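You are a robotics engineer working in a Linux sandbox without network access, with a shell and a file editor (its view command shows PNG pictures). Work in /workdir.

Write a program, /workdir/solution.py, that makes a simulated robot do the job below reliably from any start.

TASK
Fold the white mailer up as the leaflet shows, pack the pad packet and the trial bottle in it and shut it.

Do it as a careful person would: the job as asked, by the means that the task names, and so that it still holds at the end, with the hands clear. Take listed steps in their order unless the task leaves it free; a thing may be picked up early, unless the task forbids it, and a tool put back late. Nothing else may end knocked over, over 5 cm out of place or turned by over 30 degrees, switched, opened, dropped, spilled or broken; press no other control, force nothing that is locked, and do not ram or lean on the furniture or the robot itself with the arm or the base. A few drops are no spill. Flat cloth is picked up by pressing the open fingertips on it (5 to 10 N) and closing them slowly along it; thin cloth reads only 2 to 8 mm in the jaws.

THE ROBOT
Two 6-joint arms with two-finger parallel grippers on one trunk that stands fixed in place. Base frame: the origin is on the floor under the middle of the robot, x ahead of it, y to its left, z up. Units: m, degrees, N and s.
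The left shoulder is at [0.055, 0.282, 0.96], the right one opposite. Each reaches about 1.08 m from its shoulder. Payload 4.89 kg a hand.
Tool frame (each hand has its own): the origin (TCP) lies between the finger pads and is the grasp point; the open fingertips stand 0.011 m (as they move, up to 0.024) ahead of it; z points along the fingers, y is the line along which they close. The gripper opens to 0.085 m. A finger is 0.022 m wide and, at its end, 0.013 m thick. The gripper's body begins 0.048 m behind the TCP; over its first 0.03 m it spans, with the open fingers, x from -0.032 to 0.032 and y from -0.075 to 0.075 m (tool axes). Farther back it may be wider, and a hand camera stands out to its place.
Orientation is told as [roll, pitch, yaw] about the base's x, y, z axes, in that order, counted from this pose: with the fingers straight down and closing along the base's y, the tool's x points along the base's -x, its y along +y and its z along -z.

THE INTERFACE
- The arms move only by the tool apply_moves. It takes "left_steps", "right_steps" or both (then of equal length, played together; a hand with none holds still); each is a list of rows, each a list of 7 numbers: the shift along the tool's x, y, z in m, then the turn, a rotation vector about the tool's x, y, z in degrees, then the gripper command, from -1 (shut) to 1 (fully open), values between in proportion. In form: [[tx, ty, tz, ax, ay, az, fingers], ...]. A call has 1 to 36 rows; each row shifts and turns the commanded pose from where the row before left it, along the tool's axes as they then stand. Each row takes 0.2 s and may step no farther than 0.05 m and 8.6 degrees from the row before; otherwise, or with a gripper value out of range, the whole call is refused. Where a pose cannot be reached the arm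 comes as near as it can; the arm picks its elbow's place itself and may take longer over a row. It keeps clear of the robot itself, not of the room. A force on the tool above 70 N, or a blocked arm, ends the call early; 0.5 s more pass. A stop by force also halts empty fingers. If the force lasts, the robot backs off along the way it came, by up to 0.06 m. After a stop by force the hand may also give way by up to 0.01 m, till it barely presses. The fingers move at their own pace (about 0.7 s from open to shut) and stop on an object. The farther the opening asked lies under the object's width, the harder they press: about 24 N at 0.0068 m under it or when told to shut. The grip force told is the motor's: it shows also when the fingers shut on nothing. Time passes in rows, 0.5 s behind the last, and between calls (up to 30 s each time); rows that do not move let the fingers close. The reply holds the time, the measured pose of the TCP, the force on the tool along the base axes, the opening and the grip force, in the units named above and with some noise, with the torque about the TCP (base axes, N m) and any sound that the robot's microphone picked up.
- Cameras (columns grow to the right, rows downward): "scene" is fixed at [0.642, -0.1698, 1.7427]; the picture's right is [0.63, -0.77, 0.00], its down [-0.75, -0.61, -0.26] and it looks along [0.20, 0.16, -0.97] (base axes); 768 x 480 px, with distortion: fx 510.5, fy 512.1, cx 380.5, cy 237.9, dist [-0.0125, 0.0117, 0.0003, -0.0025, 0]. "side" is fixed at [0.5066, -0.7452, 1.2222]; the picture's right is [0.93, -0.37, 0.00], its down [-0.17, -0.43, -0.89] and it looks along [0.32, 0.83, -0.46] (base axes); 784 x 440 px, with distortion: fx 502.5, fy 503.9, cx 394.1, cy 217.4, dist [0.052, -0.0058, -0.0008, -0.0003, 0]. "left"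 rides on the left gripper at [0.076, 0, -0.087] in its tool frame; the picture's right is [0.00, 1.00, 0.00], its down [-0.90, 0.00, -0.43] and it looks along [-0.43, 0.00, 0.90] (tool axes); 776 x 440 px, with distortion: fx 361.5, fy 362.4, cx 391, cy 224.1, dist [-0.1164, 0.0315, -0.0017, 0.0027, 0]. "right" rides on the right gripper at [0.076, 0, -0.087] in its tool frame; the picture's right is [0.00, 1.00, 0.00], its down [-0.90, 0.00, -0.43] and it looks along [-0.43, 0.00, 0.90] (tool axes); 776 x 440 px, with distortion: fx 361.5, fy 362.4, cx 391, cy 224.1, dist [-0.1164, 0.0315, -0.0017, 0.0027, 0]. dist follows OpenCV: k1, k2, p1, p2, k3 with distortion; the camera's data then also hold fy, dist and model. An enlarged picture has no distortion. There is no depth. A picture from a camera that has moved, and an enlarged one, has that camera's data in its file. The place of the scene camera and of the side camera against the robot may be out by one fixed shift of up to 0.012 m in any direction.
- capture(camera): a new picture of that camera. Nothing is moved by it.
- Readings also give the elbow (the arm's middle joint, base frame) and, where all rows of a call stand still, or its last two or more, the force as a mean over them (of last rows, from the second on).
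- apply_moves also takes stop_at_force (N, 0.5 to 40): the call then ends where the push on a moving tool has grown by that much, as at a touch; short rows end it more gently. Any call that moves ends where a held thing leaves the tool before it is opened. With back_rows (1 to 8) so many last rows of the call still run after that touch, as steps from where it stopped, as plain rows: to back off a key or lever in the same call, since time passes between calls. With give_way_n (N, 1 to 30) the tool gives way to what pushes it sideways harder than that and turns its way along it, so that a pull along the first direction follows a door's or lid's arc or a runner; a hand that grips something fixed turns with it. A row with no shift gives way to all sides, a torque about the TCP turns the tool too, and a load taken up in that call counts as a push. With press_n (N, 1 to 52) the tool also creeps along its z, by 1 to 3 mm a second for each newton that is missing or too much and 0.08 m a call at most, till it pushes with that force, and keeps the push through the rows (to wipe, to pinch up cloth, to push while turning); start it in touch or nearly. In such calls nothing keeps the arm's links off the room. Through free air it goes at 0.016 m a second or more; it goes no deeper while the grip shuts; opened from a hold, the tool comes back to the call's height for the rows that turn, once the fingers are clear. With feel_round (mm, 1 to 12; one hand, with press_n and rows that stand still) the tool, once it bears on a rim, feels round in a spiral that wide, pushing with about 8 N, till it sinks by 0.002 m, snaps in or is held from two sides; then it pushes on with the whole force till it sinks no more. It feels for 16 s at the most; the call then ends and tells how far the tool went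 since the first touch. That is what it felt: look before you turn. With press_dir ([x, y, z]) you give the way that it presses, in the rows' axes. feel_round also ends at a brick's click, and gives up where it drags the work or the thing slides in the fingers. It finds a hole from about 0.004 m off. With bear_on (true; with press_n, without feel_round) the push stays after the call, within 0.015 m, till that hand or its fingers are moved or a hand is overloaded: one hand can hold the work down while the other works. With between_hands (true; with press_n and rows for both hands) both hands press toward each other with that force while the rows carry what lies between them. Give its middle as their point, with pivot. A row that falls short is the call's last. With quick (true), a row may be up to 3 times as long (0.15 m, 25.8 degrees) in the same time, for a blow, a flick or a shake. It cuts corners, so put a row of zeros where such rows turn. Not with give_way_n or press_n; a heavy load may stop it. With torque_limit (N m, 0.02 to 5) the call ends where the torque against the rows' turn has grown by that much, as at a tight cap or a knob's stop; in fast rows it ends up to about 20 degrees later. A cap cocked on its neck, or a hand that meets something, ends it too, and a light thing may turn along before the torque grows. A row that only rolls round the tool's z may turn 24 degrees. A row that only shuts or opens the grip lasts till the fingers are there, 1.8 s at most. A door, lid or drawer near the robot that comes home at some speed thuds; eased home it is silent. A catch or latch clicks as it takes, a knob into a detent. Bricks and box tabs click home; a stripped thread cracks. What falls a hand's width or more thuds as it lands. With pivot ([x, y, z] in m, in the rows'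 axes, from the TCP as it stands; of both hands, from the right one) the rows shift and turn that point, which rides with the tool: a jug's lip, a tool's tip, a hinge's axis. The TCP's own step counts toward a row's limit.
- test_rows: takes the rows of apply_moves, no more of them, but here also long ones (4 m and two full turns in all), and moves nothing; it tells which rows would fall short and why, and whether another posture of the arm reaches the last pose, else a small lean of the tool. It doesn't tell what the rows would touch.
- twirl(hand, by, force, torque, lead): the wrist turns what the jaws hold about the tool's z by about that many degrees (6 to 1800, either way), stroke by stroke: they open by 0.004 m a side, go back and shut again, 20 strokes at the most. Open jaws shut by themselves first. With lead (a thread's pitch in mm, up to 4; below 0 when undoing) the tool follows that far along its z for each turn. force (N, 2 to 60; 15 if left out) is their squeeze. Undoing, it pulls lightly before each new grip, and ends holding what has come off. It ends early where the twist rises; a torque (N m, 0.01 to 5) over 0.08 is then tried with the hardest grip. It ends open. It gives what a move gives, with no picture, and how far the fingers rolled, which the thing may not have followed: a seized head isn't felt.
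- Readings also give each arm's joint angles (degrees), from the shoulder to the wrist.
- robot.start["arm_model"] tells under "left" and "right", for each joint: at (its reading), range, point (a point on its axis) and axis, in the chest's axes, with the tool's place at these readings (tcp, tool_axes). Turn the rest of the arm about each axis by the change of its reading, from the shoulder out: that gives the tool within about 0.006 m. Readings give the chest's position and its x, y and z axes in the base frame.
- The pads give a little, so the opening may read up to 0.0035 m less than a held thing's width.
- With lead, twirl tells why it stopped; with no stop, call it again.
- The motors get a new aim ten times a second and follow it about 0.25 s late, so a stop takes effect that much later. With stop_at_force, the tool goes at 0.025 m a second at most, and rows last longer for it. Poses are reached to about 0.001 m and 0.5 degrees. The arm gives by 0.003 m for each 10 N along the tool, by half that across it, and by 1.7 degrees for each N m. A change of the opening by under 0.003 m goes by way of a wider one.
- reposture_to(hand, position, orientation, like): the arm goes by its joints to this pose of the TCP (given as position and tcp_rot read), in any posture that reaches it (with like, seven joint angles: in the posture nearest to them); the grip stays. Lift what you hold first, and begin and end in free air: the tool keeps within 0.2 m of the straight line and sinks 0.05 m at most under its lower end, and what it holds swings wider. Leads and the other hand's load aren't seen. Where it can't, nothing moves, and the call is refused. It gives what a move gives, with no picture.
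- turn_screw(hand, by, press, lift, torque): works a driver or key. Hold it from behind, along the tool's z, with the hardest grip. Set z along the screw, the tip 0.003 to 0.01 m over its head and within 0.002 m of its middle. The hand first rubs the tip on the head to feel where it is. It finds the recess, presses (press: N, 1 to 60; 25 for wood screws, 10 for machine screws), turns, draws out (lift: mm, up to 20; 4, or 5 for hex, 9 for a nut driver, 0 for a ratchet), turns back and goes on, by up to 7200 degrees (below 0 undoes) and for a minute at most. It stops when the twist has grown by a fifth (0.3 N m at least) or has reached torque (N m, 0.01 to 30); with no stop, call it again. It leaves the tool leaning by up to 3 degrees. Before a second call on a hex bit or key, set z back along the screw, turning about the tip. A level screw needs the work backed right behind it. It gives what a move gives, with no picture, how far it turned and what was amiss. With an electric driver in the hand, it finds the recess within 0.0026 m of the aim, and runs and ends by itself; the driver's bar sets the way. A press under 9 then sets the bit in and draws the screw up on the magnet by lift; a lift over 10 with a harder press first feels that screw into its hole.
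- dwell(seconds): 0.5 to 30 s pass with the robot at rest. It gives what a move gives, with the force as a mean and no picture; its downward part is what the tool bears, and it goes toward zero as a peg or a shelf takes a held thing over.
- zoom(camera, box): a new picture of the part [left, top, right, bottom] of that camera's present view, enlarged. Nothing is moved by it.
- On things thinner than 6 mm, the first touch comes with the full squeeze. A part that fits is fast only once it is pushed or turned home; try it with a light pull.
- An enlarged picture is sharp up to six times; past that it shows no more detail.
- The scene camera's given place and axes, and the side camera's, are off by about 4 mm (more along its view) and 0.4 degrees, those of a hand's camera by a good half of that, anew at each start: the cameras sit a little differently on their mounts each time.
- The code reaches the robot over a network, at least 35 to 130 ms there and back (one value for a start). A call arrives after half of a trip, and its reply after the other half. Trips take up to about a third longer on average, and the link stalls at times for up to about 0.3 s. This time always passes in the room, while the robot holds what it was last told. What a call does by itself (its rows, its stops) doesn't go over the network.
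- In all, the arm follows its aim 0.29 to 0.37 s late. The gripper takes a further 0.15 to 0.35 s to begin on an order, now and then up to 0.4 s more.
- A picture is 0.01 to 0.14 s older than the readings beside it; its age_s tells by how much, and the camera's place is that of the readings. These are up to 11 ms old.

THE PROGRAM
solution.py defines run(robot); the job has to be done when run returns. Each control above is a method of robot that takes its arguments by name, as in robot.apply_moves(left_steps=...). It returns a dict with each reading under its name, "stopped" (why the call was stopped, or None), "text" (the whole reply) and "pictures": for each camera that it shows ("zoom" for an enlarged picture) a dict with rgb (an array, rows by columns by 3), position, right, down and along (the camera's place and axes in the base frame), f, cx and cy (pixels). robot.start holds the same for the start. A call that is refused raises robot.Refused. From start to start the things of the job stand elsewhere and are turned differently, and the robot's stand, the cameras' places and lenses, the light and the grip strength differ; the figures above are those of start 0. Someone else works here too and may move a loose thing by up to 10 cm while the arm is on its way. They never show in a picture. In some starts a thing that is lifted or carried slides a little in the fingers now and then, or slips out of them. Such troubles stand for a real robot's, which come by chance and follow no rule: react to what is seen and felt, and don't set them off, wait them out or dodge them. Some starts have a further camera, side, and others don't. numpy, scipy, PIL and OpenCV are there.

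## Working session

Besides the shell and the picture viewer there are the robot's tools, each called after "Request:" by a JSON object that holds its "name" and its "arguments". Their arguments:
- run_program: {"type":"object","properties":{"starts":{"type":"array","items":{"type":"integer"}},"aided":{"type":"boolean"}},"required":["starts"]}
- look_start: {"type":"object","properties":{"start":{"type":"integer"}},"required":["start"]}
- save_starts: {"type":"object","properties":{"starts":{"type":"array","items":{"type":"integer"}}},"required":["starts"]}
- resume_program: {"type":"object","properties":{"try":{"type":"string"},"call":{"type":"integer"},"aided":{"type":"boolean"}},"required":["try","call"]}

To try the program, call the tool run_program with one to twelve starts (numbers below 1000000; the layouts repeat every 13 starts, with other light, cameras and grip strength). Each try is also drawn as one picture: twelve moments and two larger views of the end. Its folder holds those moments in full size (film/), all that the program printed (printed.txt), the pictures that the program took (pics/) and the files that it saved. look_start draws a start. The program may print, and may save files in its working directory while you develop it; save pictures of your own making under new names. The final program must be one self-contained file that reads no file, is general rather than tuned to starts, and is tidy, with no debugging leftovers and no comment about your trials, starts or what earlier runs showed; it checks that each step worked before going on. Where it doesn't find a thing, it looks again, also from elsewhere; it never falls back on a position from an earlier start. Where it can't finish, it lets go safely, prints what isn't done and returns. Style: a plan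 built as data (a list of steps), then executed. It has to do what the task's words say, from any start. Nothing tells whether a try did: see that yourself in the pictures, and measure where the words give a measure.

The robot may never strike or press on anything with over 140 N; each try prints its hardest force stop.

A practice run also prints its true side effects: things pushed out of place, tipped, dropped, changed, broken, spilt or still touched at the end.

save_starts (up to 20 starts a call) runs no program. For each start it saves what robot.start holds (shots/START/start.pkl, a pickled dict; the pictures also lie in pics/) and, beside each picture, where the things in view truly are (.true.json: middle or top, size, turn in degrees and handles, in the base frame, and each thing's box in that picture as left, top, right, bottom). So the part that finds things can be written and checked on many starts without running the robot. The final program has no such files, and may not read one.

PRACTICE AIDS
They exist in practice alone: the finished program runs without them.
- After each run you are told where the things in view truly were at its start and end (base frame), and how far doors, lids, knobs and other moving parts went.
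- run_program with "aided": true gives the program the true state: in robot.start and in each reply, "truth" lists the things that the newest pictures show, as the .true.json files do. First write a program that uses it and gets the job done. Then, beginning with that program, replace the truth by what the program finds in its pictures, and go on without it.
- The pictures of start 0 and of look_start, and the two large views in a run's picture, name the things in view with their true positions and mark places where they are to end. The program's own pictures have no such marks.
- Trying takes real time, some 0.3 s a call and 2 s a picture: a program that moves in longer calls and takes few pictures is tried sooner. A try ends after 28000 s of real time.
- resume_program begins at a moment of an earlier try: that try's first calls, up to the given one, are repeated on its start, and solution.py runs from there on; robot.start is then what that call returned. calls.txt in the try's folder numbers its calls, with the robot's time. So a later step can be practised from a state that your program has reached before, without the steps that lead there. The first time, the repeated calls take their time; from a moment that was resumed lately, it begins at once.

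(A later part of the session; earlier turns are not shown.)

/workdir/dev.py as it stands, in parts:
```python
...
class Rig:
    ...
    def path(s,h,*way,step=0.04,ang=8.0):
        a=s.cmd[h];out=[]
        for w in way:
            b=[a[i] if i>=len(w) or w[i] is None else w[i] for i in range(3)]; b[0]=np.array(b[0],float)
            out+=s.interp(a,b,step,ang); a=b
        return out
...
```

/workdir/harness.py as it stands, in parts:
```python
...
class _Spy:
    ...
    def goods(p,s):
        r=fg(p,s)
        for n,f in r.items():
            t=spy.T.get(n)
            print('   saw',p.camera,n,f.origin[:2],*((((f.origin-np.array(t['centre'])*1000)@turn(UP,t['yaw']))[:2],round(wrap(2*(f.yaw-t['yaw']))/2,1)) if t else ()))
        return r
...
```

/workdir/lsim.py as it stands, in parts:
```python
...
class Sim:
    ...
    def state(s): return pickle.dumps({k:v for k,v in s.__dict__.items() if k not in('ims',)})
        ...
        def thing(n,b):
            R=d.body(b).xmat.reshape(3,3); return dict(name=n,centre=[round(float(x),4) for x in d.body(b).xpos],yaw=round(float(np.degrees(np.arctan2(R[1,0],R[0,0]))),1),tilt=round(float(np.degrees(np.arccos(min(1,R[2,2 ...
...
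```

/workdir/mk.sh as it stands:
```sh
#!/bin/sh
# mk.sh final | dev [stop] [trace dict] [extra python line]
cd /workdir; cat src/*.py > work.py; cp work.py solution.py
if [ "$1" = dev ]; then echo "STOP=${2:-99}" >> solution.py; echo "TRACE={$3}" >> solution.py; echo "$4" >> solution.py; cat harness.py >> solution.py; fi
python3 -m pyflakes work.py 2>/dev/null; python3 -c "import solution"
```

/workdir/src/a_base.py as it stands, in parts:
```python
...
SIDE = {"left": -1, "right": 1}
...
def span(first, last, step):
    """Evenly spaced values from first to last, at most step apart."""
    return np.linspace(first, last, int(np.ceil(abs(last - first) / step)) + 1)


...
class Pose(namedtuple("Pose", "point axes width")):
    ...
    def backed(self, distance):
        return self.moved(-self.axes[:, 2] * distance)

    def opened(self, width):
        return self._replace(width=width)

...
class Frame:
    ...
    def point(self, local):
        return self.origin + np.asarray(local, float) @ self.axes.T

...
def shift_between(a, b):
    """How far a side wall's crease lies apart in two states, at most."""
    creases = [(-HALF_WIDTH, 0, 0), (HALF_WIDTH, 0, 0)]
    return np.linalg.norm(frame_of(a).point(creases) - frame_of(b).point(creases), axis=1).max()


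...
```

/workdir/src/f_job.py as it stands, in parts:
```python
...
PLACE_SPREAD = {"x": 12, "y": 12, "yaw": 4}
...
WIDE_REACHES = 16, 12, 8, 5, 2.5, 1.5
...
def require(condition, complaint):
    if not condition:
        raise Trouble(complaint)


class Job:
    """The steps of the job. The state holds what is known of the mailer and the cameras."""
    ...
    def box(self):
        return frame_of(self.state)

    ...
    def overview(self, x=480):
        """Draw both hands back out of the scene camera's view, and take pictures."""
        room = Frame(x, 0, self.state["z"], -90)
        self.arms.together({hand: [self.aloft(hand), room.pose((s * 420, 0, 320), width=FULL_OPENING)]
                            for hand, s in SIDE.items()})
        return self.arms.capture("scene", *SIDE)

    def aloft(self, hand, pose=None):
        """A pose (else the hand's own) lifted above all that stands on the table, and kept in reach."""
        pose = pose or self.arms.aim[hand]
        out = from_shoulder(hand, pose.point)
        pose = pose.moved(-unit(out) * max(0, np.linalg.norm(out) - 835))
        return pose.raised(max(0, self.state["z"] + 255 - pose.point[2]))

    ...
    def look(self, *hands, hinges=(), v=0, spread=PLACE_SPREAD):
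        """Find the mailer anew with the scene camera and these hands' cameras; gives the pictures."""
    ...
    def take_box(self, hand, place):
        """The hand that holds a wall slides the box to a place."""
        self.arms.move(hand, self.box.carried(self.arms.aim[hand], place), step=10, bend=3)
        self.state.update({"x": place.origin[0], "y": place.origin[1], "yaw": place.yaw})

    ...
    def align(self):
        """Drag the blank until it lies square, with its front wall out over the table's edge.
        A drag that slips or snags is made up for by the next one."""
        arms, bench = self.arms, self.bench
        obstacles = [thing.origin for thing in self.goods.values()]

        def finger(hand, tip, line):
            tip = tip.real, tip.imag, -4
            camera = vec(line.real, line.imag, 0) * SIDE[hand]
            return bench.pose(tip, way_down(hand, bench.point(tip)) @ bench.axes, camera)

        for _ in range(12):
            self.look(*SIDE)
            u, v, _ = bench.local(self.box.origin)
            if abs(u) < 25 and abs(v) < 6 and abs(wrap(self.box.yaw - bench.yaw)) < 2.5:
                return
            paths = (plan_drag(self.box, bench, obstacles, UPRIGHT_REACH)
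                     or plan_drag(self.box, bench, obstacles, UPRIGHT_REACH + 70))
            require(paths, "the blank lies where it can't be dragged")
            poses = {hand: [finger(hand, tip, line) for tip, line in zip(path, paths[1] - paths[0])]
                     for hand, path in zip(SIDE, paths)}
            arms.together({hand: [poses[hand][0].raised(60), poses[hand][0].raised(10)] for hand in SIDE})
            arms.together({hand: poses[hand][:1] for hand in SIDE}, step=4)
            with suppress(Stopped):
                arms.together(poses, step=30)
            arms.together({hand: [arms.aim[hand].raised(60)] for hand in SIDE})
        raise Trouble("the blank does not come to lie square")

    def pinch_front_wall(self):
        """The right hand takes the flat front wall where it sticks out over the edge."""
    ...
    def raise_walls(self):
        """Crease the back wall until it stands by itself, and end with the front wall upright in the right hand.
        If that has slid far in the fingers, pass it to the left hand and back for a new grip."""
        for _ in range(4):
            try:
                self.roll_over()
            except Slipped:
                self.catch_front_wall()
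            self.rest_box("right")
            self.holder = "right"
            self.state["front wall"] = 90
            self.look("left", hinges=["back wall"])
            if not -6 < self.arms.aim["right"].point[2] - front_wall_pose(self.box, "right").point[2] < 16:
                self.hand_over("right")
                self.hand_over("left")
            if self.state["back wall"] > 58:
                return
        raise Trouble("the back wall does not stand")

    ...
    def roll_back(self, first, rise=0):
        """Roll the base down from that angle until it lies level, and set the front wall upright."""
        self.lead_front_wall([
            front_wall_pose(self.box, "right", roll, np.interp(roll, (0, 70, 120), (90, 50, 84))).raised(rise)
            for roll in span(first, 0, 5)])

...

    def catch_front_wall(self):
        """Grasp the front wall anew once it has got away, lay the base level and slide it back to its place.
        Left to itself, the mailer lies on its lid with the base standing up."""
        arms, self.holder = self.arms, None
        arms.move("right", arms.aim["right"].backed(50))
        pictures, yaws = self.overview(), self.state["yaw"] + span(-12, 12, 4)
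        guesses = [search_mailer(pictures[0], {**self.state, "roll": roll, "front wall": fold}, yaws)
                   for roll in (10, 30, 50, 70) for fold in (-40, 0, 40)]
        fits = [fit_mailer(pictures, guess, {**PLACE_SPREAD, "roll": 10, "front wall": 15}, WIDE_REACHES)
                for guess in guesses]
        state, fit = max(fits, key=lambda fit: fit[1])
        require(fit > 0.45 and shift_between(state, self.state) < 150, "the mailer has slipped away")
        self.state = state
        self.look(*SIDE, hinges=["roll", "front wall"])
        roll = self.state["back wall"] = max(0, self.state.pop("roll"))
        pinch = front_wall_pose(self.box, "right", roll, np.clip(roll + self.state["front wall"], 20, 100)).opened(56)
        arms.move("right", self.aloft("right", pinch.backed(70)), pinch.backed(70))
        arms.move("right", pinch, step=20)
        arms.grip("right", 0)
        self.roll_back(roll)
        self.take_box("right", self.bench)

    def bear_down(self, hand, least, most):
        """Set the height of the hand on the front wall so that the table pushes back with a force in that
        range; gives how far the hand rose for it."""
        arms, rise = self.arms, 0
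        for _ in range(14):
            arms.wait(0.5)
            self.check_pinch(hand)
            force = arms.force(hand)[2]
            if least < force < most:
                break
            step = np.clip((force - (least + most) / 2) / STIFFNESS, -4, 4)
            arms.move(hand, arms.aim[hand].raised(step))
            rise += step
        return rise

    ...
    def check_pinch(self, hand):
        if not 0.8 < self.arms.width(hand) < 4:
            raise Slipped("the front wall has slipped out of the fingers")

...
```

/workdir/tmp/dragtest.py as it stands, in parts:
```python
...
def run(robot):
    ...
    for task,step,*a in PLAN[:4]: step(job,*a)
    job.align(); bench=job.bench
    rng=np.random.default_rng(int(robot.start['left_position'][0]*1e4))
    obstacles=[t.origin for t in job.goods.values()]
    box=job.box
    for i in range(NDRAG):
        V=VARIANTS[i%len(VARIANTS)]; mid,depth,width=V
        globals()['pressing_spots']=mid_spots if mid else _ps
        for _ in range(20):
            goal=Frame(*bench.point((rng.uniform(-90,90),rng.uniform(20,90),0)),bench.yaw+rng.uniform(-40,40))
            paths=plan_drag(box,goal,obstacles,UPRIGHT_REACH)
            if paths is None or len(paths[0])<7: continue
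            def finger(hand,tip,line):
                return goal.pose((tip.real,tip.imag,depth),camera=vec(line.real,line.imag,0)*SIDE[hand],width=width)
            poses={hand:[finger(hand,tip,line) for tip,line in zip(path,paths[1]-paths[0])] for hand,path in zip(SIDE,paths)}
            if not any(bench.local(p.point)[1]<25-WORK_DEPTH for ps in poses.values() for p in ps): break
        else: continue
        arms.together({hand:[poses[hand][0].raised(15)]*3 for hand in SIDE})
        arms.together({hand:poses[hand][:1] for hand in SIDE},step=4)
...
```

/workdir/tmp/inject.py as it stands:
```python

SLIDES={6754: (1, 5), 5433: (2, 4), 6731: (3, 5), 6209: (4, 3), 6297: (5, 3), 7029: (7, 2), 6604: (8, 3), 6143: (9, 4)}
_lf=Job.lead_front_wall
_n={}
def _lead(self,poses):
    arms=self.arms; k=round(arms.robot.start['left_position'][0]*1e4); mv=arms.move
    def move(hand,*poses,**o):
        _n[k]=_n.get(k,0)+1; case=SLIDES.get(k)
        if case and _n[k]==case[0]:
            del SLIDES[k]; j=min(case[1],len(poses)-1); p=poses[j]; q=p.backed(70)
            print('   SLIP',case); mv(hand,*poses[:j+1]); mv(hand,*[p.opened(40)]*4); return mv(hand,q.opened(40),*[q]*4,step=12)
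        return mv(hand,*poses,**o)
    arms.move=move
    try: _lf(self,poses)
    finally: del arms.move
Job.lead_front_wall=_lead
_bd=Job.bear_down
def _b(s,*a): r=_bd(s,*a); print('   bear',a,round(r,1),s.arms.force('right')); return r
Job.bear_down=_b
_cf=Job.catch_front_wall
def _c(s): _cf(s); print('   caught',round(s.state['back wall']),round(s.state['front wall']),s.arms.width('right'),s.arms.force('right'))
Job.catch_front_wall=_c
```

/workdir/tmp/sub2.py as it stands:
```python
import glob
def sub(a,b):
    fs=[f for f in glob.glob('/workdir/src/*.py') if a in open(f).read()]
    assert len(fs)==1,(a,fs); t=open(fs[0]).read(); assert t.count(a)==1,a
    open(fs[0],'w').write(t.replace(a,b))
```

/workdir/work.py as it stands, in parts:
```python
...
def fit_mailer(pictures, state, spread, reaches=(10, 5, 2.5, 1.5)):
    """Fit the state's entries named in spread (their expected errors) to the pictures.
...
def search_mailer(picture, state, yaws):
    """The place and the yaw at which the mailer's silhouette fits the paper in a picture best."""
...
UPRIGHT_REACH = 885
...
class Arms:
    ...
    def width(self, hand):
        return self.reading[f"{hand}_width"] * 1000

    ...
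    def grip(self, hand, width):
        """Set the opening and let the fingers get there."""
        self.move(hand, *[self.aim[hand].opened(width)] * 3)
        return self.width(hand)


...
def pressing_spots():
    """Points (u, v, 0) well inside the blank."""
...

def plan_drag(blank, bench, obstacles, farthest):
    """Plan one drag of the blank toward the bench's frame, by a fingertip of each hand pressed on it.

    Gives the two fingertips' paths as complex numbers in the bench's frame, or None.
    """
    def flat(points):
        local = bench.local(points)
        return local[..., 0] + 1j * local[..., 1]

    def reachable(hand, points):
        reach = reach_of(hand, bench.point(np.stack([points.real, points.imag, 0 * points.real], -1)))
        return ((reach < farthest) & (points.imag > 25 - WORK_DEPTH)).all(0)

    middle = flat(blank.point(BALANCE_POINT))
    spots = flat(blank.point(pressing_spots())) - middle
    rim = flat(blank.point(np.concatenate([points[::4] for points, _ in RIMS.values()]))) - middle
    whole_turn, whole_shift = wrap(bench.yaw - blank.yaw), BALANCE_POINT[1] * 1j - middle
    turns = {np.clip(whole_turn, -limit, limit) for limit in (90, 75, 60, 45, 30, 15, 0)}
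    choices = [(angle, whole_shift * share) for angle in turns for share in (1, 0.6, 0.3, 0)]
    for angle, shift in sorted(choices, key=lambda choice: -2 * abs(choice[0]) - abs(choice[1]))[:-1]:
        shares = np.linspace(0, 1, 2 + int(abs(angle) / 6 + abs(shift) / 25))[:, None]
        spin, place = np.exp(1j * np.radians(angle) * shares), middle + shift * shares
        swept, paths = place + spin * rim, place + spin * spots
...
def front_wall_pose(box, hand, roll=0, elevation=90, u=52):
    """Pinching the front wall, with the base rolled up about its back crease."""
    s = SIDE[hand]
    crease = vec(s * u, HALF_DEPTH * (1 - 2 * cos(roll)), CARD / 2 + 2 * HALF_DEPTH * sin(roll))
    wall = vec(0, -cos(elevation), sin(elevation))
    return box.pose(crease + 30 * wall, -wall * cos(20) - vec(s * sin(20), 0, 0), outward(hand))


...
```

Request:
{"name": "resume_program", "arguments": {"try": "084_start13", "call": 133, "aided": false}}

```text
start 13: the program ran to its end; ended at 179 s after 3 calls; force stops 0; side effects: mailer front is still touched; mailer left front ear is still touched; mailer left dust is still touched; picture: runs/088_start13/film.png
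truly, at the start (base frame, m): white mailer middle [0.729, -0.036, 0.741], turned -55.0 degrees; pad packet middle [0.858, 0.331, 0.749], turned 96.0 degrees; white mailer inside top [0.732, -0.034, 0.742], turned -55.0 degrees; trial bottle middle [0.777, -0.315, 0.75], turned 146.0 degrees; white mailer left inner wall middle [0.623, 0.117, 0.741], turned to -0.0 degrees (shut 90.0, open 0.0); white mailer left back ear middle [0.737, 0.099, 0.741], turned to 0.0 degrees (shut 90.0, open 0.0); white mailer left wall top middle [0.642, 0.089, 0.741], turned to -0.0 degrees (shut 90.0, open 0.0); white mailer right front ear middle [0.721, -0.172, 0.741], turned to -0.0 degrees (shut 90.0, open 0.0); white mailer left lid wing middle [0.811, 0.144, 0.741], turned to 0.0 degrees (shut 90.0, open 0.0); white mailer front wall middle [0.659, -0.085, 0.741], turned to 0.0 degrees (shut 90.0, open 0.0); white mailer left outer wall middle [0.662, 0.061, 0.741], turned to -0.0 degrees (shut 90.0, open 0.0); white mailer right outer wall middle [0.796, -0.133, 0.741], turned to -0.0 degrees (shut 90.0, open 0.0); white mailer left front ear middle [0.599, 0.004, 0.741], turned to -0.0 degrees (shut 90.0, open 0.0); white mailer right wall top middle [0.815, -0.162, 0.741], turned to 0.0 degrees (shut 90.0, open 0.0); white mailer back wall middle [0.799, 0.012, 0.741], turned to -0.0 degrees (shut 90.0, open 0.0); white mailer right inner wall middle [0.835, -0.189, 0.741], turned to 0.0 degrees (shut 90.0, open 0.0)
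truly, at the end (base frame, m): white mailer middle [0.731, -0.014, 0.793], turned -97.0 degrees; pad packet middle [0.859, 0.381, 0.749], turned 180.0 degrees; white mailer inside top [0.731, -0.014, 0.789], turned -97.0 degrees; trial bottle middle [0.774, -0.379, 0.75], turned 180.0 degrees; white mailer left lid wing middle [0.845, 0.073, 0.741], turned to 0.4 degrees (shut 90.0, open 0.0); white mailer front wall middle [0.744, -0.015, 0.876], turned to -20.5 degrees (shut 90.0, open 0.0); white mailer right front ear middle [0.73, -0.121, 0.875], turned to -0.0 degrees (shut 90.0, open 0.0); white mailer left back ear middle [0.759, 0.09, 0.741], turned to 0.7 degrees (shut 90.0, open 0.0); white mailer lid middle [0.831, -0.027, 0.742], turned to 0.0 degrees (shut 90.0, open 0.0); white mailer left outer wall middle [0.745, 0.103, 0.792], turned to -1.3 degrees (shut 90.0, open 0.0); white mailer left wall top middle [0.749, 0.137, 0.792], turned to 0.4 degrees (shut 90.0, open 0.0); white mailer tuck flap middle [0.911, -0.037, 0.742], turned to 0.1 degrees (shut 90.0, open 0.0); white mailer right outer wall middle [0.716, -0.131, 0.794], turned to 0.3 degrees (shut 90.0, open 0.0); white mailer back wall middle [0.747, -0.016, 0.742], turned to 106.6 degrees (shut 90.0, open 0.0); white mailer left inner wall middle [0.753, 0.171, 0.792], turned to 0.4 degrees (shut 90.0, open 0.0); white mailer left front ear middle [0.756, 0.091, 0.873], turned to -4.1 degrees (shut 90.0, open 0.0)
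truly, parts that move: white mailer left inner wall turns from 90 (shut) to 0 (open) degrees: -0 at the start, -0 to 0.4 on the way, 0.4 at the end; white mailer left back ear turns from 90 (shut) to 0 (open) degrees: 0 at the start, -0.1 to 2.6 on the way, 0.7 at the end; white mailer left wall top turns from 90 (shut) to 0 (open) degrees: -0 at the start, -0 to 0.5 on the way, 0.4 at the end; white mailer right front ear turns from 90 (shut) to 0 (open) degrees: -0 at the start, -0 to 0.1 on the way, -0 at the end; white mailer left lid wing turns from 90 (shut) to 0 (open) degrees: 0 at the start, 0 to 3.6 on the way, 0.4 at the end; white mailer front wall turns from 90 (shut) to 0 (open) degrees: 0 at the start, -20.5 to 85.2 on the way, -20.5 at the end; white mailer left outer wall turns from 90 (shut) to 0 (open) degrees: -0 at the start, -1.3 to 2.3 on the way, -1.3 at the end; white mailer right outer wall turns from 90 (shut) to 0 (open) degrees: -0 at the start, -0 to 0.9 on the way, 0.3 at the end
0.005 [-1.0, -7.9, 6.7] [3.8, 4.2, 11.8] [0.7359, -0.0642, 0.9018]
```

```bash
cd /workdir && python3 - <<'E'
import sys; sys.path.insert(0,'tmp')
from sub2 import sub
sub('''            except Slipped:
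                self.catch_front_wall()
''','''            except Slipped:
                roll = self.find_slipped()
                if roll < 8:
                    self.pinch_front_wall()
                    continue
                self.catch_front_wall(roll)
''')
s=open('src/f_job.py').read()
a=s.index('    def catch_front_wall('); b=s.index('    def bear_down(')
s=s[:a]+'''    def find_slipped(self):
        """Find the mailer once it has got away. It lies on its base, or else on its lid with the base
        standing up; gives the angle by which the base does so."""
        arms, self.holder = self.arms, None
        arms.grip("right", 30)
        arms.move("right", arms.aim["right"].backed(60))
        pictures, yaws = self.overview(), self.state["yaw"] + span(-44, 44, 4)
        shapes = [{hinge: angle, "front wall": fold}
                  for hinge in ("roll", "back wall") for angle in (10, 30, 50, 70) for fold in (-40, 0, 40)]
        fits = [fit_mailer(pictures, search_mailer(pictures[0], {**self.state, **shape}, yaws),
                           {**PLACE_SPREAD, **dict.fromkeys(shape, 12)}, WIDE_REACHES) for shape in shapes]
        (state, fit), shape = max(zip(fits, shapes), key=lambda entry: entry[0][1])
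        require(fit > 0.45 and shift_between(state, self.state) < 200, "the mailer has slipped away")
        self.state = state
        self.look(*SIDE, hinges=shape)
        roll = self.state.pop("roll", 0)
        if roll:
            self.state["back wall"] = roll
        return roll

    def catch_front_wall(self, roll):
        """Grasp the front wall of a base that stands up, lay that level and slide it back to its place."""
        arms = self.arms
        pinch = front_wall_pose(self.box, "right", roll, np.clip(roll + self.state["front wall"], 20, 100)).opened(56)
        arms.move("right", self.aloft("right", pinch.backed(70)), pinch.backed(70))
        require(not arms.move("right", pinch, step=10, stop_at_force=10), "the table is in the way")
        arms.grip("right", 0)
        self.roll_back(roll)
        self.take_box("right", self.bench)

'''+s[b:]
open('src/f_job.py','w').write(s)
sub('''        if not 0.8 < self.arms.width(hand) < 4:
            raise Slipped''','''        if not 0.8 < self.arms.width(hand) < 8:
            raise Slipped''')
sub('tip = tip.real, tip.imag, -4','tip = tip.real, tip.imag, -2.5')
sub('''        for _ in range(12):
            self.look(*SIDE)
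            u, v, _ = bench.local''','''        for _ in range(20):
            self.look(*SIDE)
            u, v, _ = bench.local''')
sub('''        obstacles = [thing.origin for thing in self.goods.values()]

        def finger''','''        obstacles = [thing.origin for thing in self.goods.values()]
        spots = [spot for spot in pressing_spots() if abs(spot[1]) < 25 or "back wall" not in self.state]

        def finger''')
sub('''            paths = (plan_drag(self.box, bench, obstacles, UPRIGHT_REACH)
                     or plan_drag(self.box, bench, obstacles, UPRIGHT_REACH + 70))''','''            paths = (plan_drag(self.box, spots, bench, obstacles, UPRIGHT_REACH)
                     or plan_drag(self.box, spots, bench, obstacles, UPRIGHT_REACH + 70))''')
sub('''def plan_drag(blank, bench, obstacles, farthest):
    """Plan one drag of the blank toward the bench's frame, by a fingertip of each hand pressed on it.
''','''def plan_drag(blank, spots, bench, obstacles, farthest):
    """Plan one drag of the blank toward the bench's frame, by a fingertip of each hand on one of the spots.
''')
sub('''    spots = flat(blank.point(pressing_spots())) - middle''','''    spots = flat(blank.point(spots)) - middle''')
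s=open('tmp/inject.py').read()
s=s[:s.index('_cf=Job')]+'''_cf=Job.find_slipped
def _c(s): r=_cf(s); print('   found',round(r),round(s.state['back wall']),round(s.state['front wall']),s.box.origin,round(s.box.yaw)); return r
Job.find_slipped=_c
'''
s=s.replace("{6754: (1, 5), 5433: (2, 4), 6731: (3, 5), 6209: (4, 3), 6297: (5, 3), 7029: (7, 2), 6604: (8, 3), 6143: (9, 4)}","{6754: (1, 5), 5433: (2, 1), 6731: (3, 5), 6209: (4, 3), 6297: (6, 3), 7029: (10, 0), 6604: (10, 2), 6143: (9, 6)}")
open('tmp/inject.py','w').write(s)
E
grep -n '"back wall"' src/f_job.py | head -8; ./mk.sh dev 7 "" "$(cat tmp/inject.py)"
```

```text
264:        _, *pictures = self.look(*SIDE, hinges=["back wall"])
312:        self.lies_still(OTHER[hand], ["back wall"])
349:            self.look(*SIDE, hinges=["back wall"])
364:        spots = [spot for spot in pressing_spots() if abs(spot[1]) < 25 or "back wall" not in self.state]
420:            self.look("left", hinges=["back wall"])
424:            if self.state["back wall"] > 58:
435:        lid_down = self.state.get("back wall", 0)
447:        self.state["back wall"] = 68
```

Request:
{"name": "run_program", "arguments": {"starts": [13,14,16,17,18,19,23], "aided": true}}

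```text
start 13: the program ran to its end; ended at 245 s after 159 calls; force stops 0; side effects: mailer front is still touched; picture: runs/089_start13/film.png
truly, at the start (base frame, m): white mailer middle [0.729, -0.036, 0.741], turned -55.0 degrees; pad packet middle [0.858, 0.331, 0.749], turned 96.0 degrees; white mailer inside top [0.732, -0.034, 0.742], turned -55.0 degrees; trial bottle middle [0.777, -0.315, 0.75], turned 146.0 degrees; white mailer left inner wall middle [0.623, 0.117, 0.741], turned to -0.0 degrees (shut 90.0, open 0.0); white mailer left back ear middle [0.737, 0.099, 0.741], turned to 0.0 degrees (shut 90.0, open 0.0); white mailer left wall top middle [0.642, 0.089, 0.741], turned to -0.0 degrees (shut 90.0, open 0.0); white mailer right front ear middle [0.721, -0.172, 0.741], turned to -0.0 degrees (shut 90.0, open 0.0); white mailer left lid wing middle [0.811, 0.144, 0.741], turned to 0.0 degrees (shut 90.0, open 0.0); white mailer front wall middle [0.659, -0.085, 0.741], turned to 0.0 degrees (shut 90.0, open 0.0); white mailer left outer wall middle [0.662, 0.061, 0.741], turned to -0.0 degrees (shut 90.0, open 0.0); white mailer right outer wall middle [0.796, -0.133, 0.741], turned to -0.0 degrees (shut 90.0, open 0.0); white mailer left front ear middle [0.599, 0.004, 0.741], turned to -0.0 degrees (shut 90.0, open 0.0); white mailer right wall top middle [0.815, -0.162, 0.741], turned to 0.0 degrees (shut 90.0, open 0.0); white mailer back wall middle [0.799, 0.012, 0.741], turned to -0.0 degrees (shut 90.0, open 0.0); white mailer right inner wall middle [0.835, -0.189, 0.741], turned to 0.0 degrees (shut 90.0, open 0.0)
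truly, at the end (base frame, m): white mailer middle [0.658, -0.001, 0.741], turned -90.0 degrees; pad packet middle [0.86, 0.381, 0.749], turned -180.0 degrees; white mailer inside top [0.662, -0.001, 0.742], turned -90.0 degrees; trial bottle middle [0.775, -0.38, 0.75], turned 180.0 degrees; white mailer right front ear middle [0.606, -0.109, 0.772], turned to 0.5 degrees (shut 90.0, open 0.0); white mailer front wall middle [0.605, -0.002, 0.773], turned to 89.5 degrees (shut 90.0, open 0.0); white mailer right outer wall middle [0.659, -0.119, 0.742], turned to 0.5 degrees (shut 90.0, open 0.0); white mailer right wall top middle [0.659, -0.154, 0.742], turned to 0.2 degrees (shut 90.0, open 0.0); white mailer right back ear middle [0.718, -0.108, 0.771], turned to 0.2 degrees (shut 90.0, open 0.0); white mailer back wall middle [0.718, -0.001, 0.773], turned to 79.5 degrees (shut 90.0, open 0.0); white mailer right inner wall middle [0.659, -0.187, 0.742], turned to -0.2 degrees (shut 90.0, open 0.0); white mailer right lid wing middle [0.735, -0.102, 0.856], turned to 0.3 degrees (shut 90.0, open 0.0); white mailer lid middle [0.734, -0.001, 0.855], turned to -0.2 degrees (shut 90.0, open 0.0); white mailer left front ear middle [0.604, 0.105, 0.772], turned to 0.4 degrees (shut 90.0, open 0.0); white mailer left back ear middle [0.694, 0.086, 0.775], turned to 80.7 degrees (shut 90.0, open 0.0); white mailer left lid wing middle [0.733, 0.101, 0.856], turned to 0.1 degrees (shut 90.0, open 0.0)
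truly, parts that move: white mailer left inner wall turns from 90 (shut) to 0 (open) degrees: -0 at the start, -0 to 0.3 on the way, 0.2 at the end; white mailer left back ear turns from 90 (shut) to 0 (open) degrees: 0 at the start, 0 to 156.6 on the way, 80.7 at the end; white mailer left wall top turns from 90 (shut) to 0 (open) degrees: -0 at the start, -0 to 0.4 on the way, 0.4 at the end; white mailer right front ear turns from 90 (shut) to 0 (open) degrees: -0 at the start, -0.1 to 0.5 on the way, 0.5 at the end; white mailer left lid wing turns from 90 (shut) to 0 (open) degrees: 0 at the start, 0 to 0.1 on the way, 0.1 at the end; white mailer front wall turns from 90 (shut) to 0 (open) degrees: 0 at the start, -71.2 to 90.1 on the way, 89.5 at the end; white mailer left outer wall turns from 90 (shut) to 0 (open) degrees: -0 at the start, -0.6 to 0.9 on the way, 0.5 at the end; white mailer right outer wall turns from 90 (shut) to 0 (open) degrees: -0 at the start, -2 to 0.9 on the way, 0.5 at the end
END Bw=80 Fw=90 LBe=81 {'pad packet': array([-380.1,  204.9, []

start 14: the program ran to its end; ended at 266 s after 167 calls; force stops 0; side effects: mailer front is still touched; picture: runs/089_start14/film.png
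truly, at the start (base frame, m): white mailer middle [0.768, -0.103, 0.741], turned -130.0 degrees; pad packet middle [0.708, 0.136, 0.749], turned 163.0 degrees; white mailer inside top [0.771, -0.106, 0.742], turned -130.0 degrees; trial bottle middle [0.752, -0.415, 0.75], turned -88.0 degrees; white mailer front wall middle [0.702, -0.049, 0.741], turned to 0.0 degrees (shut 90.0, open 0.0); white mailer left front ear middle [0.772, 0.033, 0.741], turned to -0.0 degrees (shut 90.0, open 0.0); white mailer right front ear middle [0.635, -0.131, 0.741], turned to -0.0 degrees (shut 90.0, open 0.0)
truly, at the end (base frame, m): white mailer middle [0.656, 0.0, 0.741], turned -90.0 degrees; pad packet middle [0.717, 0.379, 0.749], turned -180.0 degrees; white mailer inside top [0.66, 0.0, 0.742], turned -90.0 degrees; trial bottle middle [0.759, -0.478, 0.75], turned 0.0 degrees; white mailer right front ear middle [0.604, -0.107, 0.772], turned to 0.8 degrees (shut 90.0, open 0.0); white mailer front wall middle [0.603, 0.0, 0.773], turned to 89.7 degrees (shut 90.0, open 0.0); white mailer right outer wall middle [0.657, -0.118, 0.741], turned to 0.5 degrees (shut 90.0, open 0.0); white mailer right wall top middle [0.657, -0.152, 0.742], turned to 0.4 degrees (shut 90.0, open 0.0); white mailer right back ear middle [0.716, -0.106, 0.771], turned to 0.2 degrees (shut 90.0, open 0.0); white mailer back wall middle [0.716, 0.001, 0.773], turned to 79.3 degrees (shut 90.0, open 0.0); white mailer right inner wall middle [0.657, -0.186, 0.742], turned to 0.1 degrees (shut 90.0, open 0.0); white mailer right lid wing middle [0.732, -0.101, 0.856], turned to 0.4 degrees (shut 90.0, open 0.0); white mailer lid middle [0.732, 0.001, 0.855], turned to -0.3 degrees (shut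 90.0, open 0.0); white mailer left front ear middle [0.602, 0.107, 0.772], turned to 0.4 degrees (shut 90.0, open 0.0); white mailer left back ear middle [0.692, 0.086, 0.775], turned to 83.8 degrees (shut 90.0, open 0.0); white mailer left lid wing middle [0.731, 0.102, 0.856], turned to 0.2 degrees (shut 90.0, open 0.0)
truly, parts that move: white mailer front wall turns from 90 (shut) to 0 (open) degrees: 0 at the start, -70.9 to 89.9 on the way, 89.7 at the end; white mailer left front ear turns from 90 (shut) to 0 (open) degrees: -0 at the start, -0 to 0.4 on the way, 0.4 at the end; white mailer right front ear turns from 90 (shut) to 0 (open) degrees: -0 at the start, -0.6 to 0.9 on the way, 0.8 at the end; white mailer right inner wall turns from 90 (shut) to 0 (open) degrees: 0 at the start, 0 to 0.1 on the way, 0.1 at the end; white mailer right wall top turns from 90 (shut) to 0 (open) degrees: 0 at the start, 0 to 0.4 on the way, 0.4 at the end; white mailer right outer wall turns from 90 (shut) to 0 (open) degrees: -0 at the start, -3.5 to 0.9 on the way, 0.5 at the end; white mailer right back ear turns from 90 (shut) to 0 (open) degrees: 0 at the start, -4.1 to 1.4 on the way, 0.2 at the end; white mailer back wall turns from 90 (shut) to 0 (open) degrees: -0 at the start, -0 to 145.3 on the way, 79.3 at the end
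END Bw=79 Fw=90 LBe=84 {'pad packet': array([-378.6,   63.3, []

start 16: the program ran to its end; ended at 259 s after 163 calls; force stops 0; side effects: mailer front is still touched; picture: runs/089_start16/film.png
truly, at the start (base frame, m): white mailer middle [0.757, -0.059, 0.741], turned -69.0 degrees; pad packet middle [0.81, 0.25, 0.749], turned -168.0 degrees; white mailer inside top [0.76, -0.057, 0.742], turned -69.0 degrees; trial bottle middle [0.771, -0.323, 0.75], turned -167.0 degrees; white mailer right front ear middle [0.716, -0.188, 0.741], turned to -0.0 degrees (shut 90.0, open 0.0); white mailer right inner wall middle [0.823, -0.232, 0.741], turned to 0.0 degrees (shut 90.0, open 0.0); white mailer right wall top middle [0.811, -0.201, 0.741], turned to 0.0 degrees (shut 90.0, open 0.0); white mailer right outer wall middle [0.799, -0.169, 0.741], turned to -0.0 degrees (shut 90.0, open 0.0); white mailer front wall middle [0.677, -0.089, 0.741], turned to 0.0 degrees (shut 90.0, open 0.0); white mailer left inner wall middle [0.691, 0.115, 0.741], turned to 0.0 degrees (shut 90.0, open 0.0); white mailer left wall top middle [0.703, 0.084, 0.741], turned to 0.0 degrees (shut 90.0, open 0.0); white mailer left outer wall middle [0.715, 0.052, 0.741], turned to -0.0 degrees (shut 90.0, open 0.0); white mailer left front ear middle [0.64, 0.012, 0.741], turned to -0.0 degrees (shut 90.0, open 0.0); white mailer right back ear middle [0.873, -0.129, 0.741], turned to 0.0 degrees (shut 90.0, open 0.0); white mailer left back ear middle [0.797, 0.071, 0.741], turned to 0.0 degrees (shut 90.0, open 0.0)
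truly, at the end (base frame, m): white mailer middle [0.656, -0.001, 0.742], turned -90.0 degrees; pad packet middle [0.817, 0.379, 0.749], turned 180.0 degrees; white mailer inside top [0.66, -0.001, 0.743], turned -90.0 degrees; trial bottle middle [0.755, -0.38, 0.75], turned -180.0 degrees; white mailer right front ear middle [0.602, -0.108, 0.773], turned to 0.5 degrees (shut 90.0, open 0.0); white mailer front wall middle [0.602, -0.001, 0.774], turned to 89.2 degrees (shut 90.0, open 0.0); white mailer right outer wall middle [0.656, -0.119, 0.742], turned to 0.3 degrees (shut 90.0, open 0.0); white mailer right wall top middle [0.655, -0.154, 0.742], turned to 0.3 degrees (shut 90.0, open 0.0); white mailer right back ear middle [0.716, -0.108, 0.771], turned to 0.1 degrees (shut 90.0, open 0.0); white mailer back wall middle [0.716, -0.001, 0.772], turned to 78.2 degrees (shut 90.0, open 0.0); white mailer right inner wall middle [0.655, -0.187, 0.743], turned to 0.0 degrees (shut 90.0, open 0.0); white mailer right lid wing middle [0.735, -0.103, 0.855], turned to 0.4 degrees (shut 90.0, open 0.0); white mailer lid middle [0.735, -0.001, 0.855], turned to 0.1 degrees (shut 90.0, open 0.0); white mailer left front ear middle [0.603, 0.106, 0.773], turned to 0.1 degrees (shut 90.0, open 0.0); white mailer left back ear middle [0.693, 0.084, 0.776], turned to 84.2 degrees (shut 90.0, open 0.0); white mailer left lid wing middle [0.735, 0.1, 0.855], turned to 0.4 degrees (shut 90.0, open 0.0)
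truly, parts that move: white mailer right front ear turns from 90 (shut) to 0 (open) degrees: -0 at the start, -0 to 0.5 on the way, 0.5 at the end; white mailer right inner wall turns from 90 (shut) to 0 (open) degrees: 0 at the start, 0 to 0.1 on the way, 0 at the end; white mailer right wall top turns from 90 (shut) to 0 (open) degrees: 0 at the start, 0 to 0.4 on the way, 0.3 at the end; white mailer right outer wall turns from 90 (shut) to 0 (open) degrees: -0 at the start, -3.6 to 0.9 on the way, 0.3 at the end; white mailer front wall turns from 90 (shut) to 0 (open) degrees: 0 at the start, -64.6 to 90.1 on the way, 89.2 at the end; white mailer left inner wall turns from 90 (shut) to 0 (open) degrees: 0 at the start, 0 to 0.2 on the way, 0.2 at the end; white mailer left wall top turns from 90 (shut) to 0 (open) degrees: 0 at the start, 0 to 0.6 on the way, 0.6 at the end; white mailer left outer wall turns from 90 (shut) to 0 (open) degrees: -0 at the start, -0.4 to 1 on the way, 0.1 at the end
END Bw=78 Fw=89 LBe=84 {'pad packet': array([-379.6,  161.5, []

start 17: the program ran to its end; ended at 254 s after 162 calls; force stops 0; side effects: mailer front is still touched; picture: runs/089_start17/film.png
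truly, at the start (base frame, m): white mailer middle [0.749, 0.106, 0.741], turned -92.0 degrees; pad packet middle [0.916, 0.352, 0.749], turned -1.0 degrees; white mailer inside top [0.753, 0.106, 0.742], turned -92.0 degrees; trial bottle middle [0.661, -0.228, 0.75], turned -73.0 degrees; white mailer left front ear middle [0.668, 0.216, 0.741], turned to -0.0 degrees (shut 90.0, open 0.0); white mailer left inner wall middle [0.755, 0.292, 0.741], turned to 0.0 degrees (shut 90.0, open 0.0); white mailer left wall top middle [0.754, 0.259, 0.741], turned to 0.0 degrees (shut 90.0, open 0.0); white mailer left outer wall middle [0.753, 0.224, 0.741], turned to -0.0 degrees (shut 90.0, open 0.0); white mailer right inner wall middle [0.743, -0.08, 0.741], turned to 0.0 degrees (shut 90.0, open 0.0); white mailer front wall middle [0.664, 0.109, 0.741], turned to 0.0 degrees (shut 90.0, open 0.0); white mailer left back ear middle [0.836, 0.211, 0.741], turned to 0.0 degrees (shut 90.0, open 0.0); white mailer right wall top middle [0.744, -0.046, 0.741], turned to 0.0 degrees (shut 90.0, open 0.0); white mailer right front ear middle [0.662, 0.002, 0.741], turned to -0.0 degrees (shut 90.0, open 0.0); white mailer right outer wall middle [0.745, -0.012, 0.741], turned to -0.0 degrees (shut 90.0, open 0.0)
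truly, at the end (base frame, m): white mailer middle [0.657, -0.001, 0.742], turned -90.0 degrees; pad packet middle [0.897, 0.438, 0.749], turned -1.0 degrees; white mailer inside top [0.661, -0.001, 0.743], turned -90.0 degrees; trial bottle middle [0.676, -0.379, 0.75], turned 0.0 degrees; white mailer right front ear middle [0.604, -0.108, 0.773], turned to 0.9 degrees (shut 90.0, open 0.0); white mailer front wall middle [0.603, -0.001, 0.774], turned to 89.2 degrees (shut 90.0, open 0.0); white mailer right outer wall middle [0.657, -0.119, 0.742], turned to 0.3 degrees (shut 90.0, open 0.0); white mailer right wall top middle [0.657, -0.153, 0.742], turned to 0.3 degrees (shut 90.0, open 0.0); white mailer right back ear middle [0.716, -0.108, 0.771], turned to 0.2 degrees (shut 90.0, open 0.0); white mailer back wall middle [0.717, -0.001, 0.772], turned to 79.0 degrees (shut 90.0, open 0.0); white mailer right inner wall middle [0.657, -0.187, 0.742], turned to -0.0 degrees (shut 90.0, open 0.0); white mailer right lid wing middle [0.734, -0.102, 0.856], turned to 0.8 degrees (shut 90.0, open 0.0); white mailer lid middle [0.734, -0.001, 0.855], turned to 0.2 degrees (shut 90.0, open 0.0); white mailer left front ear middle [0.603, 0.106, 0.773], turned to 0.9 degrees (shut 90.0, open 0.0); white mailer left back ear middle [0.693, 0.085, 0.775], turned to 84.3 degrees (shut 90.0, open 0.0); white mailer left lid wing middle [0.734, 0.101, 0.856], turned to 0.1 degrees (shut 90.0, open 0.0)
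truly, parts that move: white mailer left front ear turns from 90 (shut) to 0 (open) degrees: -0 at the start, -0 to 0.9 on the way, 0.9 at the end; white mailer left inner wall turns from 90 (shut) to 0 (open) degrees: 0 at the start, 0 to 0.2 on the way, 0.2 at the end; white mailer left wall top turns from 90 (shut) to 0 (open) degrees: 0 at the start, 0 to 0.6 on the way, 0.6 at the end; white mailer left outer wall turns from 90 (shut) to 0 (open) degrees: -0 at the start, -0.4 to 1 on the way, 0 at the end; white mailer right inner wall turns from 90 (shut) to 0 (open) degrees: 0 at the start, 0 to 0 on the way, -0 at the end; white mailer front wall turns from 90 (shut) to 0 (open) degrees: 0 at the start, -72.4 to 90.1 on the way, 89.2 at the end; white mailer left back ear turns from 90 (shut) to 0 (open) degrees: 0 at the start, 0 to 162.7 on the way, 84.3 at the end; white mailer right wall top turns from 90 (shut) to 0 (open) degrees: 0 at the start, 0 to 0.4 on the way, 0.3 at the end
END Bw=79 Fw=89 LBe=84 {'pad packet': array([-439. ,  239.5, []

start 18: the program ran to its end; ended at 359 s after 206 calls; force stops 0; side effects: mailer front is still touched; picture: runs/089_start18/film.png
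truly, at the start (base frame, m): white mailer middle [0.802, -0.09, 0.741], turned 42.0 degrees; pad packet middle [0.775, 0.238, 0.749], turned -36.0 degrees; white mailer inside top [0.799, -0.087, 0.742], turned 42.0 degrees; trial bottle middle [0.985, -0.239, 0.75], turned -35.0 degrees; white mailer left inner wall middle [0.663, -0.214, 0.741], turned to -0.0 degrees (shut 90.0, open 0.0); white mailer left front ear middle [0.778, -0.224, 0.741], turned to -0.0 degrees (shut 90.0, open 0.0); white mailer left wall top middle [0.688, -0.191, 0.741], turned to -0.0 degrees (shut 90.0, open 0.0); white mailer left outer wall middle [0.714, -0.168, 0.741], turned to -0.0 degrees (shut 90.0, open 0.0); white mailer right lid wing middle [0.764, 0.105, 0.741], turned to 0.0 degrees (shut 90.0, open 0.0); white mailer tuck flap middle [0.635, 0.098, 0.741], turned to -0.0 degrees (shut 90.0, open 0.0); white mailer left back ear middle [0.666, -0.099, 0.741], turned to 0.0 degrees (shut 90.0, open 0.0); white mailer front wall middle [0.858, -0.154, 0.741], turned to 0.0 degrees (shut 90.0, open 0.0); white mailer lid middle [0.689, 0.037, 0.741], turned to -0.0 degrees (shut 90.0, open 0.0); white mailer right back ear middle [0.826, 0.044, 0.741], turned to 0.0 degrees (shut 90.0, open 0.0); white mailer back wall middle [0.745, -0.026, 0.741], turned to -0.0 degrees (shut 90.0, open 0.0); white mailer left lid wing middle [0.613, -0.03, 0.741], turned to 0.0 degrees (shut 90.0, open 0.0)
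truly, at the end (base frame, m): white mailer middle [0.707, -0.001, 0.742], turned -90.0 degrees; pad packet middle [0.785, 0.379, 0.749], turned 0.0 degrees; white mailer inside top [0.711, -0.001, 0.743], turned -90.0 degrees; trial bottle middle [0.907, -0.38, 0.75], turned 0.0 degrees; white mailer right front ear middle [0.654, -0.108, 0.774], turned to 1.1 degrees (shut 90.0, open 0.0); white mailer front wall middle [0.653, -0.001, 0.775], turned to 88.6 degrees (shut 90.0, open 0.0); white mailer right outer wall middle [0.707, -0.119, 0.742], turned to 0.4 degrees (shut 90.0, open 0.0); white mailer right wall top middle [0.707, -0.153, 0.743], turned to 0.3 degrees (shut 90.0, open 0.0); white mailer right back ear middle [0.767, -0.107, 0.771], turned to 0.1 degrees (shut 90.0, open 0.0); white mailer back wall middle [0.767, 0.0, 0.772], turned to 79.2 degrees (shut 90.0, open 0.0); white mailer right inner wall middle [0.708, -0.187, 0.743], turned to 0.0 degrees (shut 90.0, open 0.0); white mailer right lid wing middle [0.785, -0.102, 0.856], turned to 0.4 degrees (shut 90.0, open 0.0); white mailer lid middle [0.784, 0.0, 0.855], turned to 0.1 degrees (shut 90.0, open 0.0); white mailer left front ear middle [0.653, 0.106, 0.774], turned to 0.5 degrees (shut 90.0, open 0.0); white mailer left back ear middle [0.743, 0.086, 0.776], turned to 83.2 degrees (shut 90.0, open 0.0); white mailer left lid wing middle [0.784, 0.101, 0.856], turned to 0.3 degrees (shut 90.0, open 0.0)
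truly, parts that move: white mailer left inner wall turns from 90 (shut) to 0 (open) degrees: -0 at the start, -0.1 to 0.1 on the way, -0.1 at the end; white mailer left front ear turns from 90 (shut) to 0 (open) degrees: -0 at the start, -0 to 0.6 on the way, 0.5 at the end; white mailer left wall top turns from 90 (shut) to 0 (open) degrees: -0 at the start, -0.2 to 0.5 on the way, 0.5 at the end; white mailer left outer wall turns from 90 (shut) to 0 (open) degrees: -0 at the start, -0.7 to 1 on the way, 0.2 at the end; white mailer right lid wing turns from 90 (shut) to 0 (open) degrees: 0 at the start, 0 to 0.5 on the way, 0.4 at the end; white mailer tuck flap turns from 90 (shut) to 0 (open) degrees: -0 at the start, -0 to 1.4 on the way, 1.2 at the end; white mailer left back ear turns from 90 (shut) to 0 (open) degrees: 0 at the start, 0 to 160.4 on the way, 83.2 at the end; white mailer front wall turns from 90 (shut) to 0 (open) degrees: 0 at the start, -73.2 to 90.1 on the way, 88.6 at the end
END Bw=79 Fw=89 LBe=83 {'pad packet': array([-379.3,   79.9, []

start 19: the program ran to its end; ended at 250 s after 157 calls; force stops 0; side effects: none; picture: runs/089_start19/film.png
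truly, at the start (base frame, m): white mailer middle [0.787, 0.079, 0.741], turned -67.0 degrees; pad packet middle [0.725, 0.424, 0.749], turned 166.0 degrees; white mailer inside top [0.791, 0.08, 0.742], turned -67.0 degrees; trial bottle middle [0.794, -0.194, 0.75], turned -30.0 degrees; white mailer left inner wall middle [0.714, 0.25, 0.741], turned to 0.0 degrees (shut 90.0, open 0.0); white mailer right front ear middle [0.753, -0.053, 0.741], turned to -0.0 degrees (shut 90.0, open 0.0); white mailer left wall top middle [0.727, 0.219, 0.741], turned to 0.0 degrees (shut 90.0, open 0.0); white mailer left outer wall middle [0.741, 0.187, 0.741], turned to -0.0 degrees (shut 90.0, open 0.0); white mailer front wall middle [0.709, 0.045, 0.741], turned to 0.0 degrees (shut 90.0, open 0.0); white mailer right inner wall middle [0.861, -0.092, 0.741], turned to 0.0 degrees (shut 90.0, open 0.0); white mailer right wall top middle [0.847, -0.061, 0.741], turned to 0.0 degrees (shut 90.0, open 0.0); white mailer left back ear middle [0.822, 0.21, 0.741], turned to 0.0 degrees (shut 90.0, open 0.0); white mailer right outer wall middle [0.834, -0.03, 0.741], turned to -0.0 degrees (shut 90.0, open 0.0); white mailer left front ear middle [0.668, 0.144, 0.741], turned to -0.0 degrees (shut 90.0, open 0.0); white mailer left lid wing middle [0.904, 0.24, 0.741], turned to 0.0 degrees (shut 90.0, open 0.0)
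truly, at the end (base frame, m): white mailer middle [0.681, 0.007, 0.741], turned -85.0 degrees; pad packet middle [0.725, 0.424, 0.749], turned 166.0 degrees; white mailer inside top [0.685, 0.007, 0.742], turned -85.0 degrees; trial bottle middle [0.797, -0.379, 0.75], turned 0.0 degrees; white mailer front wall middle [0.606, 0.0, 0.763], turned to 45.1 degrees (shut 90.0, open 0.0); white mailer right front ear middle [0.616, -0.106, 0.763], turned to 0.8 degrees (shut 90.0, open 0.0); white mailer left lid wing middle [0.763, 0.116, 0.852], turned to 0.1 degrees (shut 90.0, open 0.0); white mailer left front ear middle [0.597, 0.107, 0.763], turned to 0.7 degrees (shut 90.0, open 0.0); white mailer tuck flap middle [0.798, 0.017, 0.928], turned to 0.5 degrees (shut 90.0, open 0.0); white mailer right outer wall middle [0.691, -0.111, 0.741], turned to 0.0 degrees (shut 90.0, open 0.0); white mailer right wall top middle [0.695, -0.145, 0.741], turned to 0.4 degrees (shut 90.0, open 0.0); white mailer left back ear middle [0.735, 0.119, 0.77], turned to 0.0 degrees (shut 90.0, open 0.0); white mailer lid middle [0.772, 0.015, 0.851], turned to -0.4 degrees (shut 90.0, open 0.0); white mailer left inner wall middle [0.665, 0.192, 0.741], turned to -0.0 degrees (shut 90.0, open 0.0); white mailer left wall top middle [0.668, 0.159, 0.741], turned to 0.3 degrees (shut 90.0, open 0.0); white mailer right inner wall middle [0.697, -0.178, 0.741], turned to 0.0 degrees (shut 90.0, open 0.0)
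truly, parts that move: white mailer left inner wall turns from 90 (shut) to 0 (open) degrees: 0 at the start, 0 to 0 on the way, -0 at the end; white mailer right front ear turns from 90 (shut) to 0 (open) degrees: -0 at the start, -0 to 0.8 on the way, 0.8 at the end; white mailer left wall top turns from 90 (shut) to 0 (open) degrees: 0 at the start, 0 to 0.3 on the way, 0.3 at the end; white mailer left outer wall turns from 90 (shut) to 0 (open) degrees: -0 at the start, -0.7 to 0.8 on the way, 0 at the end; white mailer front wall turns from 90 (shut) to 0 (open) degrees: 0 at the start, -70.5 to 89.9 on the way, 45.1 at the end; white mailer right inner wall turns from 90 (shut) to 0 (open) degrees: 0 at the start, 0 to 0 on the way, 0 at the end; white mailer right wall top turns from 90 (shut) to 0 (open) degrees: 0 at the start, 0 to 0.5 on the way, 0.4 at the end; white mailer left back ear turns from 90 (shut) to 0 (open) degrees: 0 at the start, 0 to 0.1 on the way, 0 at the end
Fw=45 ['FAILED Trouble(\'the front wall is not grasped\') [(\'raise_walls\', \'self.pinch_front_wall()\'), (\'pinch_front_wall\', \'raise Trouble("the front wall is no']

start 23: the program ran to its end; ended at 311 s after 171 calls; force stops 0; side effects: mailer front is still touched; picture: runs/089_start23/film.png
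truly, at the start (base frame, m): white mailer middle [0.854, -0.094, 0.741], turned 80.0 degrees; pad packet middle [0.965, 0.397, 0.749], turned 87.0 degrees; white mailer inside top [0.85, -0.094, 0.742], turned 80.0 degrees; trial bottle middle [0.8, -0.43, 0.75], turned 179.0 degrees; white mailer right lid wing middle [0.703, 0.035, 0.741], turned to 0.0 degrees (shut 90.0, open 0.0); white mailer left lid wing middle [0.669, -0.166, 0.741], turned to 0.0 degrees (shut 90.0, open 0.0); white mailer right back ear middle [0.79, 0.025, 0.741], turned to -0.0 degrees (shut 90.0, open 0.0); white mailer tuck flap middle [0.607, -0.052, 0.741], turned to -0.0 degrees (shut 90.0, open 0.0); white mailer right inner wall middle [0.886, 0.089, 0.741], turned to 0.0 degrees (shut 90.0, open 0.0); white mailer left back ear middle [0.753, -0.186, 0.741], turned to 0.0 degrees (shut 90.0, open 0.0); white mailer lid middle [0.687, -0.066, 0.741], turned to -0.0 degrees (shut 90.0, open 0.0); white mailer right wall top middle [0.88, 0.056, 0.741], turned to 0.0 degrees (shut 90.0, open 0.0); white mailer right outer wall middle [0.874, 0.022, 0.741], turned to -0.0 degrees (shut 90.0, open 0.0)
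truly, at the end (base frame, m): white mailer middle [0.756, 0.001, 0.742], turned -90.0 degrees; pad packet middle [0.916, 0.401, 0.749], turned 0.0 degrees; white mailer inside top [0.76, 0.001, 0.743], turned -90.0 degrees; trial bottle middle [0.8, -0.43, 0.75], turned 179.0 degrees; white mailer right front ear middle [0.703, -0.106, 0.772], turned to 0.7 degrees (shut 90.0, open 0.0); white mailer front wall middle [0.703, 0.001, 0.774], turned to 89.5 degrees (shut 90.0, open 0.0); white mailer right outer wall middle [0.756, -0.117, 0.742], turned to 0.4 degrees (shut 90.0, open 0.0); white mailer right wall top middle [0.756, -0.152, 0.742], turned to 0.2 degrees (shut 90.0, open 0.0); white mailer right back ear middle [0.815, -0.106, 0.771], turned to 0.6 degrees (shut 90.0, open 0.0); white mailer back wall middle [0.816, 0.001, 0.772], turned to 78.9 degrees (shut 90.0, open 0.0); white mailer right inner wall middle [0.756, -0.185, 0.742], turned to 0.1 degrees (shut 90.0, open 0.0); white mailer right lid wing middle [0.833, -0.101, 0.856], turned to 0.6 degrees (shut 90.0, open 0.0); white mailer lid middle [0.833, 0.0, 0.855], turned to 0.1 degrees (shut 90.0, open 0.0); white mailer left front ear middle [0.703, 0.108, 0.772], turned to 0.8 degrees (shut 90.0, open 0.0); white mailer left back ear middle [0.793, 0.087, 0.775], turned to 82.7 degrees (shut 90.0, open 0.0); white mailer left lid wing middle [0.833, 0.102, 0.856], turned to 0.3 degrees (shut 90.0, open 0.0)
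truly, parts that move: white mailer right lid wing turns from 90 (shut) to 0 (open) degrees: 0 at the start, 0 to 0.7 on the way, 0.6 at the end; white mailer left lid wing turns from 90 (shut) to 0 (open) degrees: 0 at the start, 0 to 0.4 on the way, 0.3 at the end; white mailer right back ear turns from 90 (shut) to 0 (open) degrees: -0 at the start, -4.5 to 0.6 on the way, 0.6 at the end; white mailer tuck flap turns from 90 (shut) to 0 (open) degrees: -0 at the start, -0 to 1.6 on the way, 1.3 at the end; white mailer right inner wall turns from 90 (shut) to 0 (open) degrees: 0 at the start, 0 to 0.1 on the way, 0.1 at the end; white mailer left back ear turns from 90 (shut) to 0 (open) degrees: 0 at the start, -0.1 to 159.7 on the way, 82.7 at the end; white mailer lid turns from 90 (shut) to 0 (open) degrees: -0 at the start, -0.8 to 9.7 on the way, 0.1 at the end; white mailer right wall top turns from 90 (shut) to 0 (open) degrees: 0 at the start, 0 to 0.3 on the way, 0.2 at the end
END Bw=79 Fw=90 LBe=83 {'pad packet': array([-400.1,  159. , []
```

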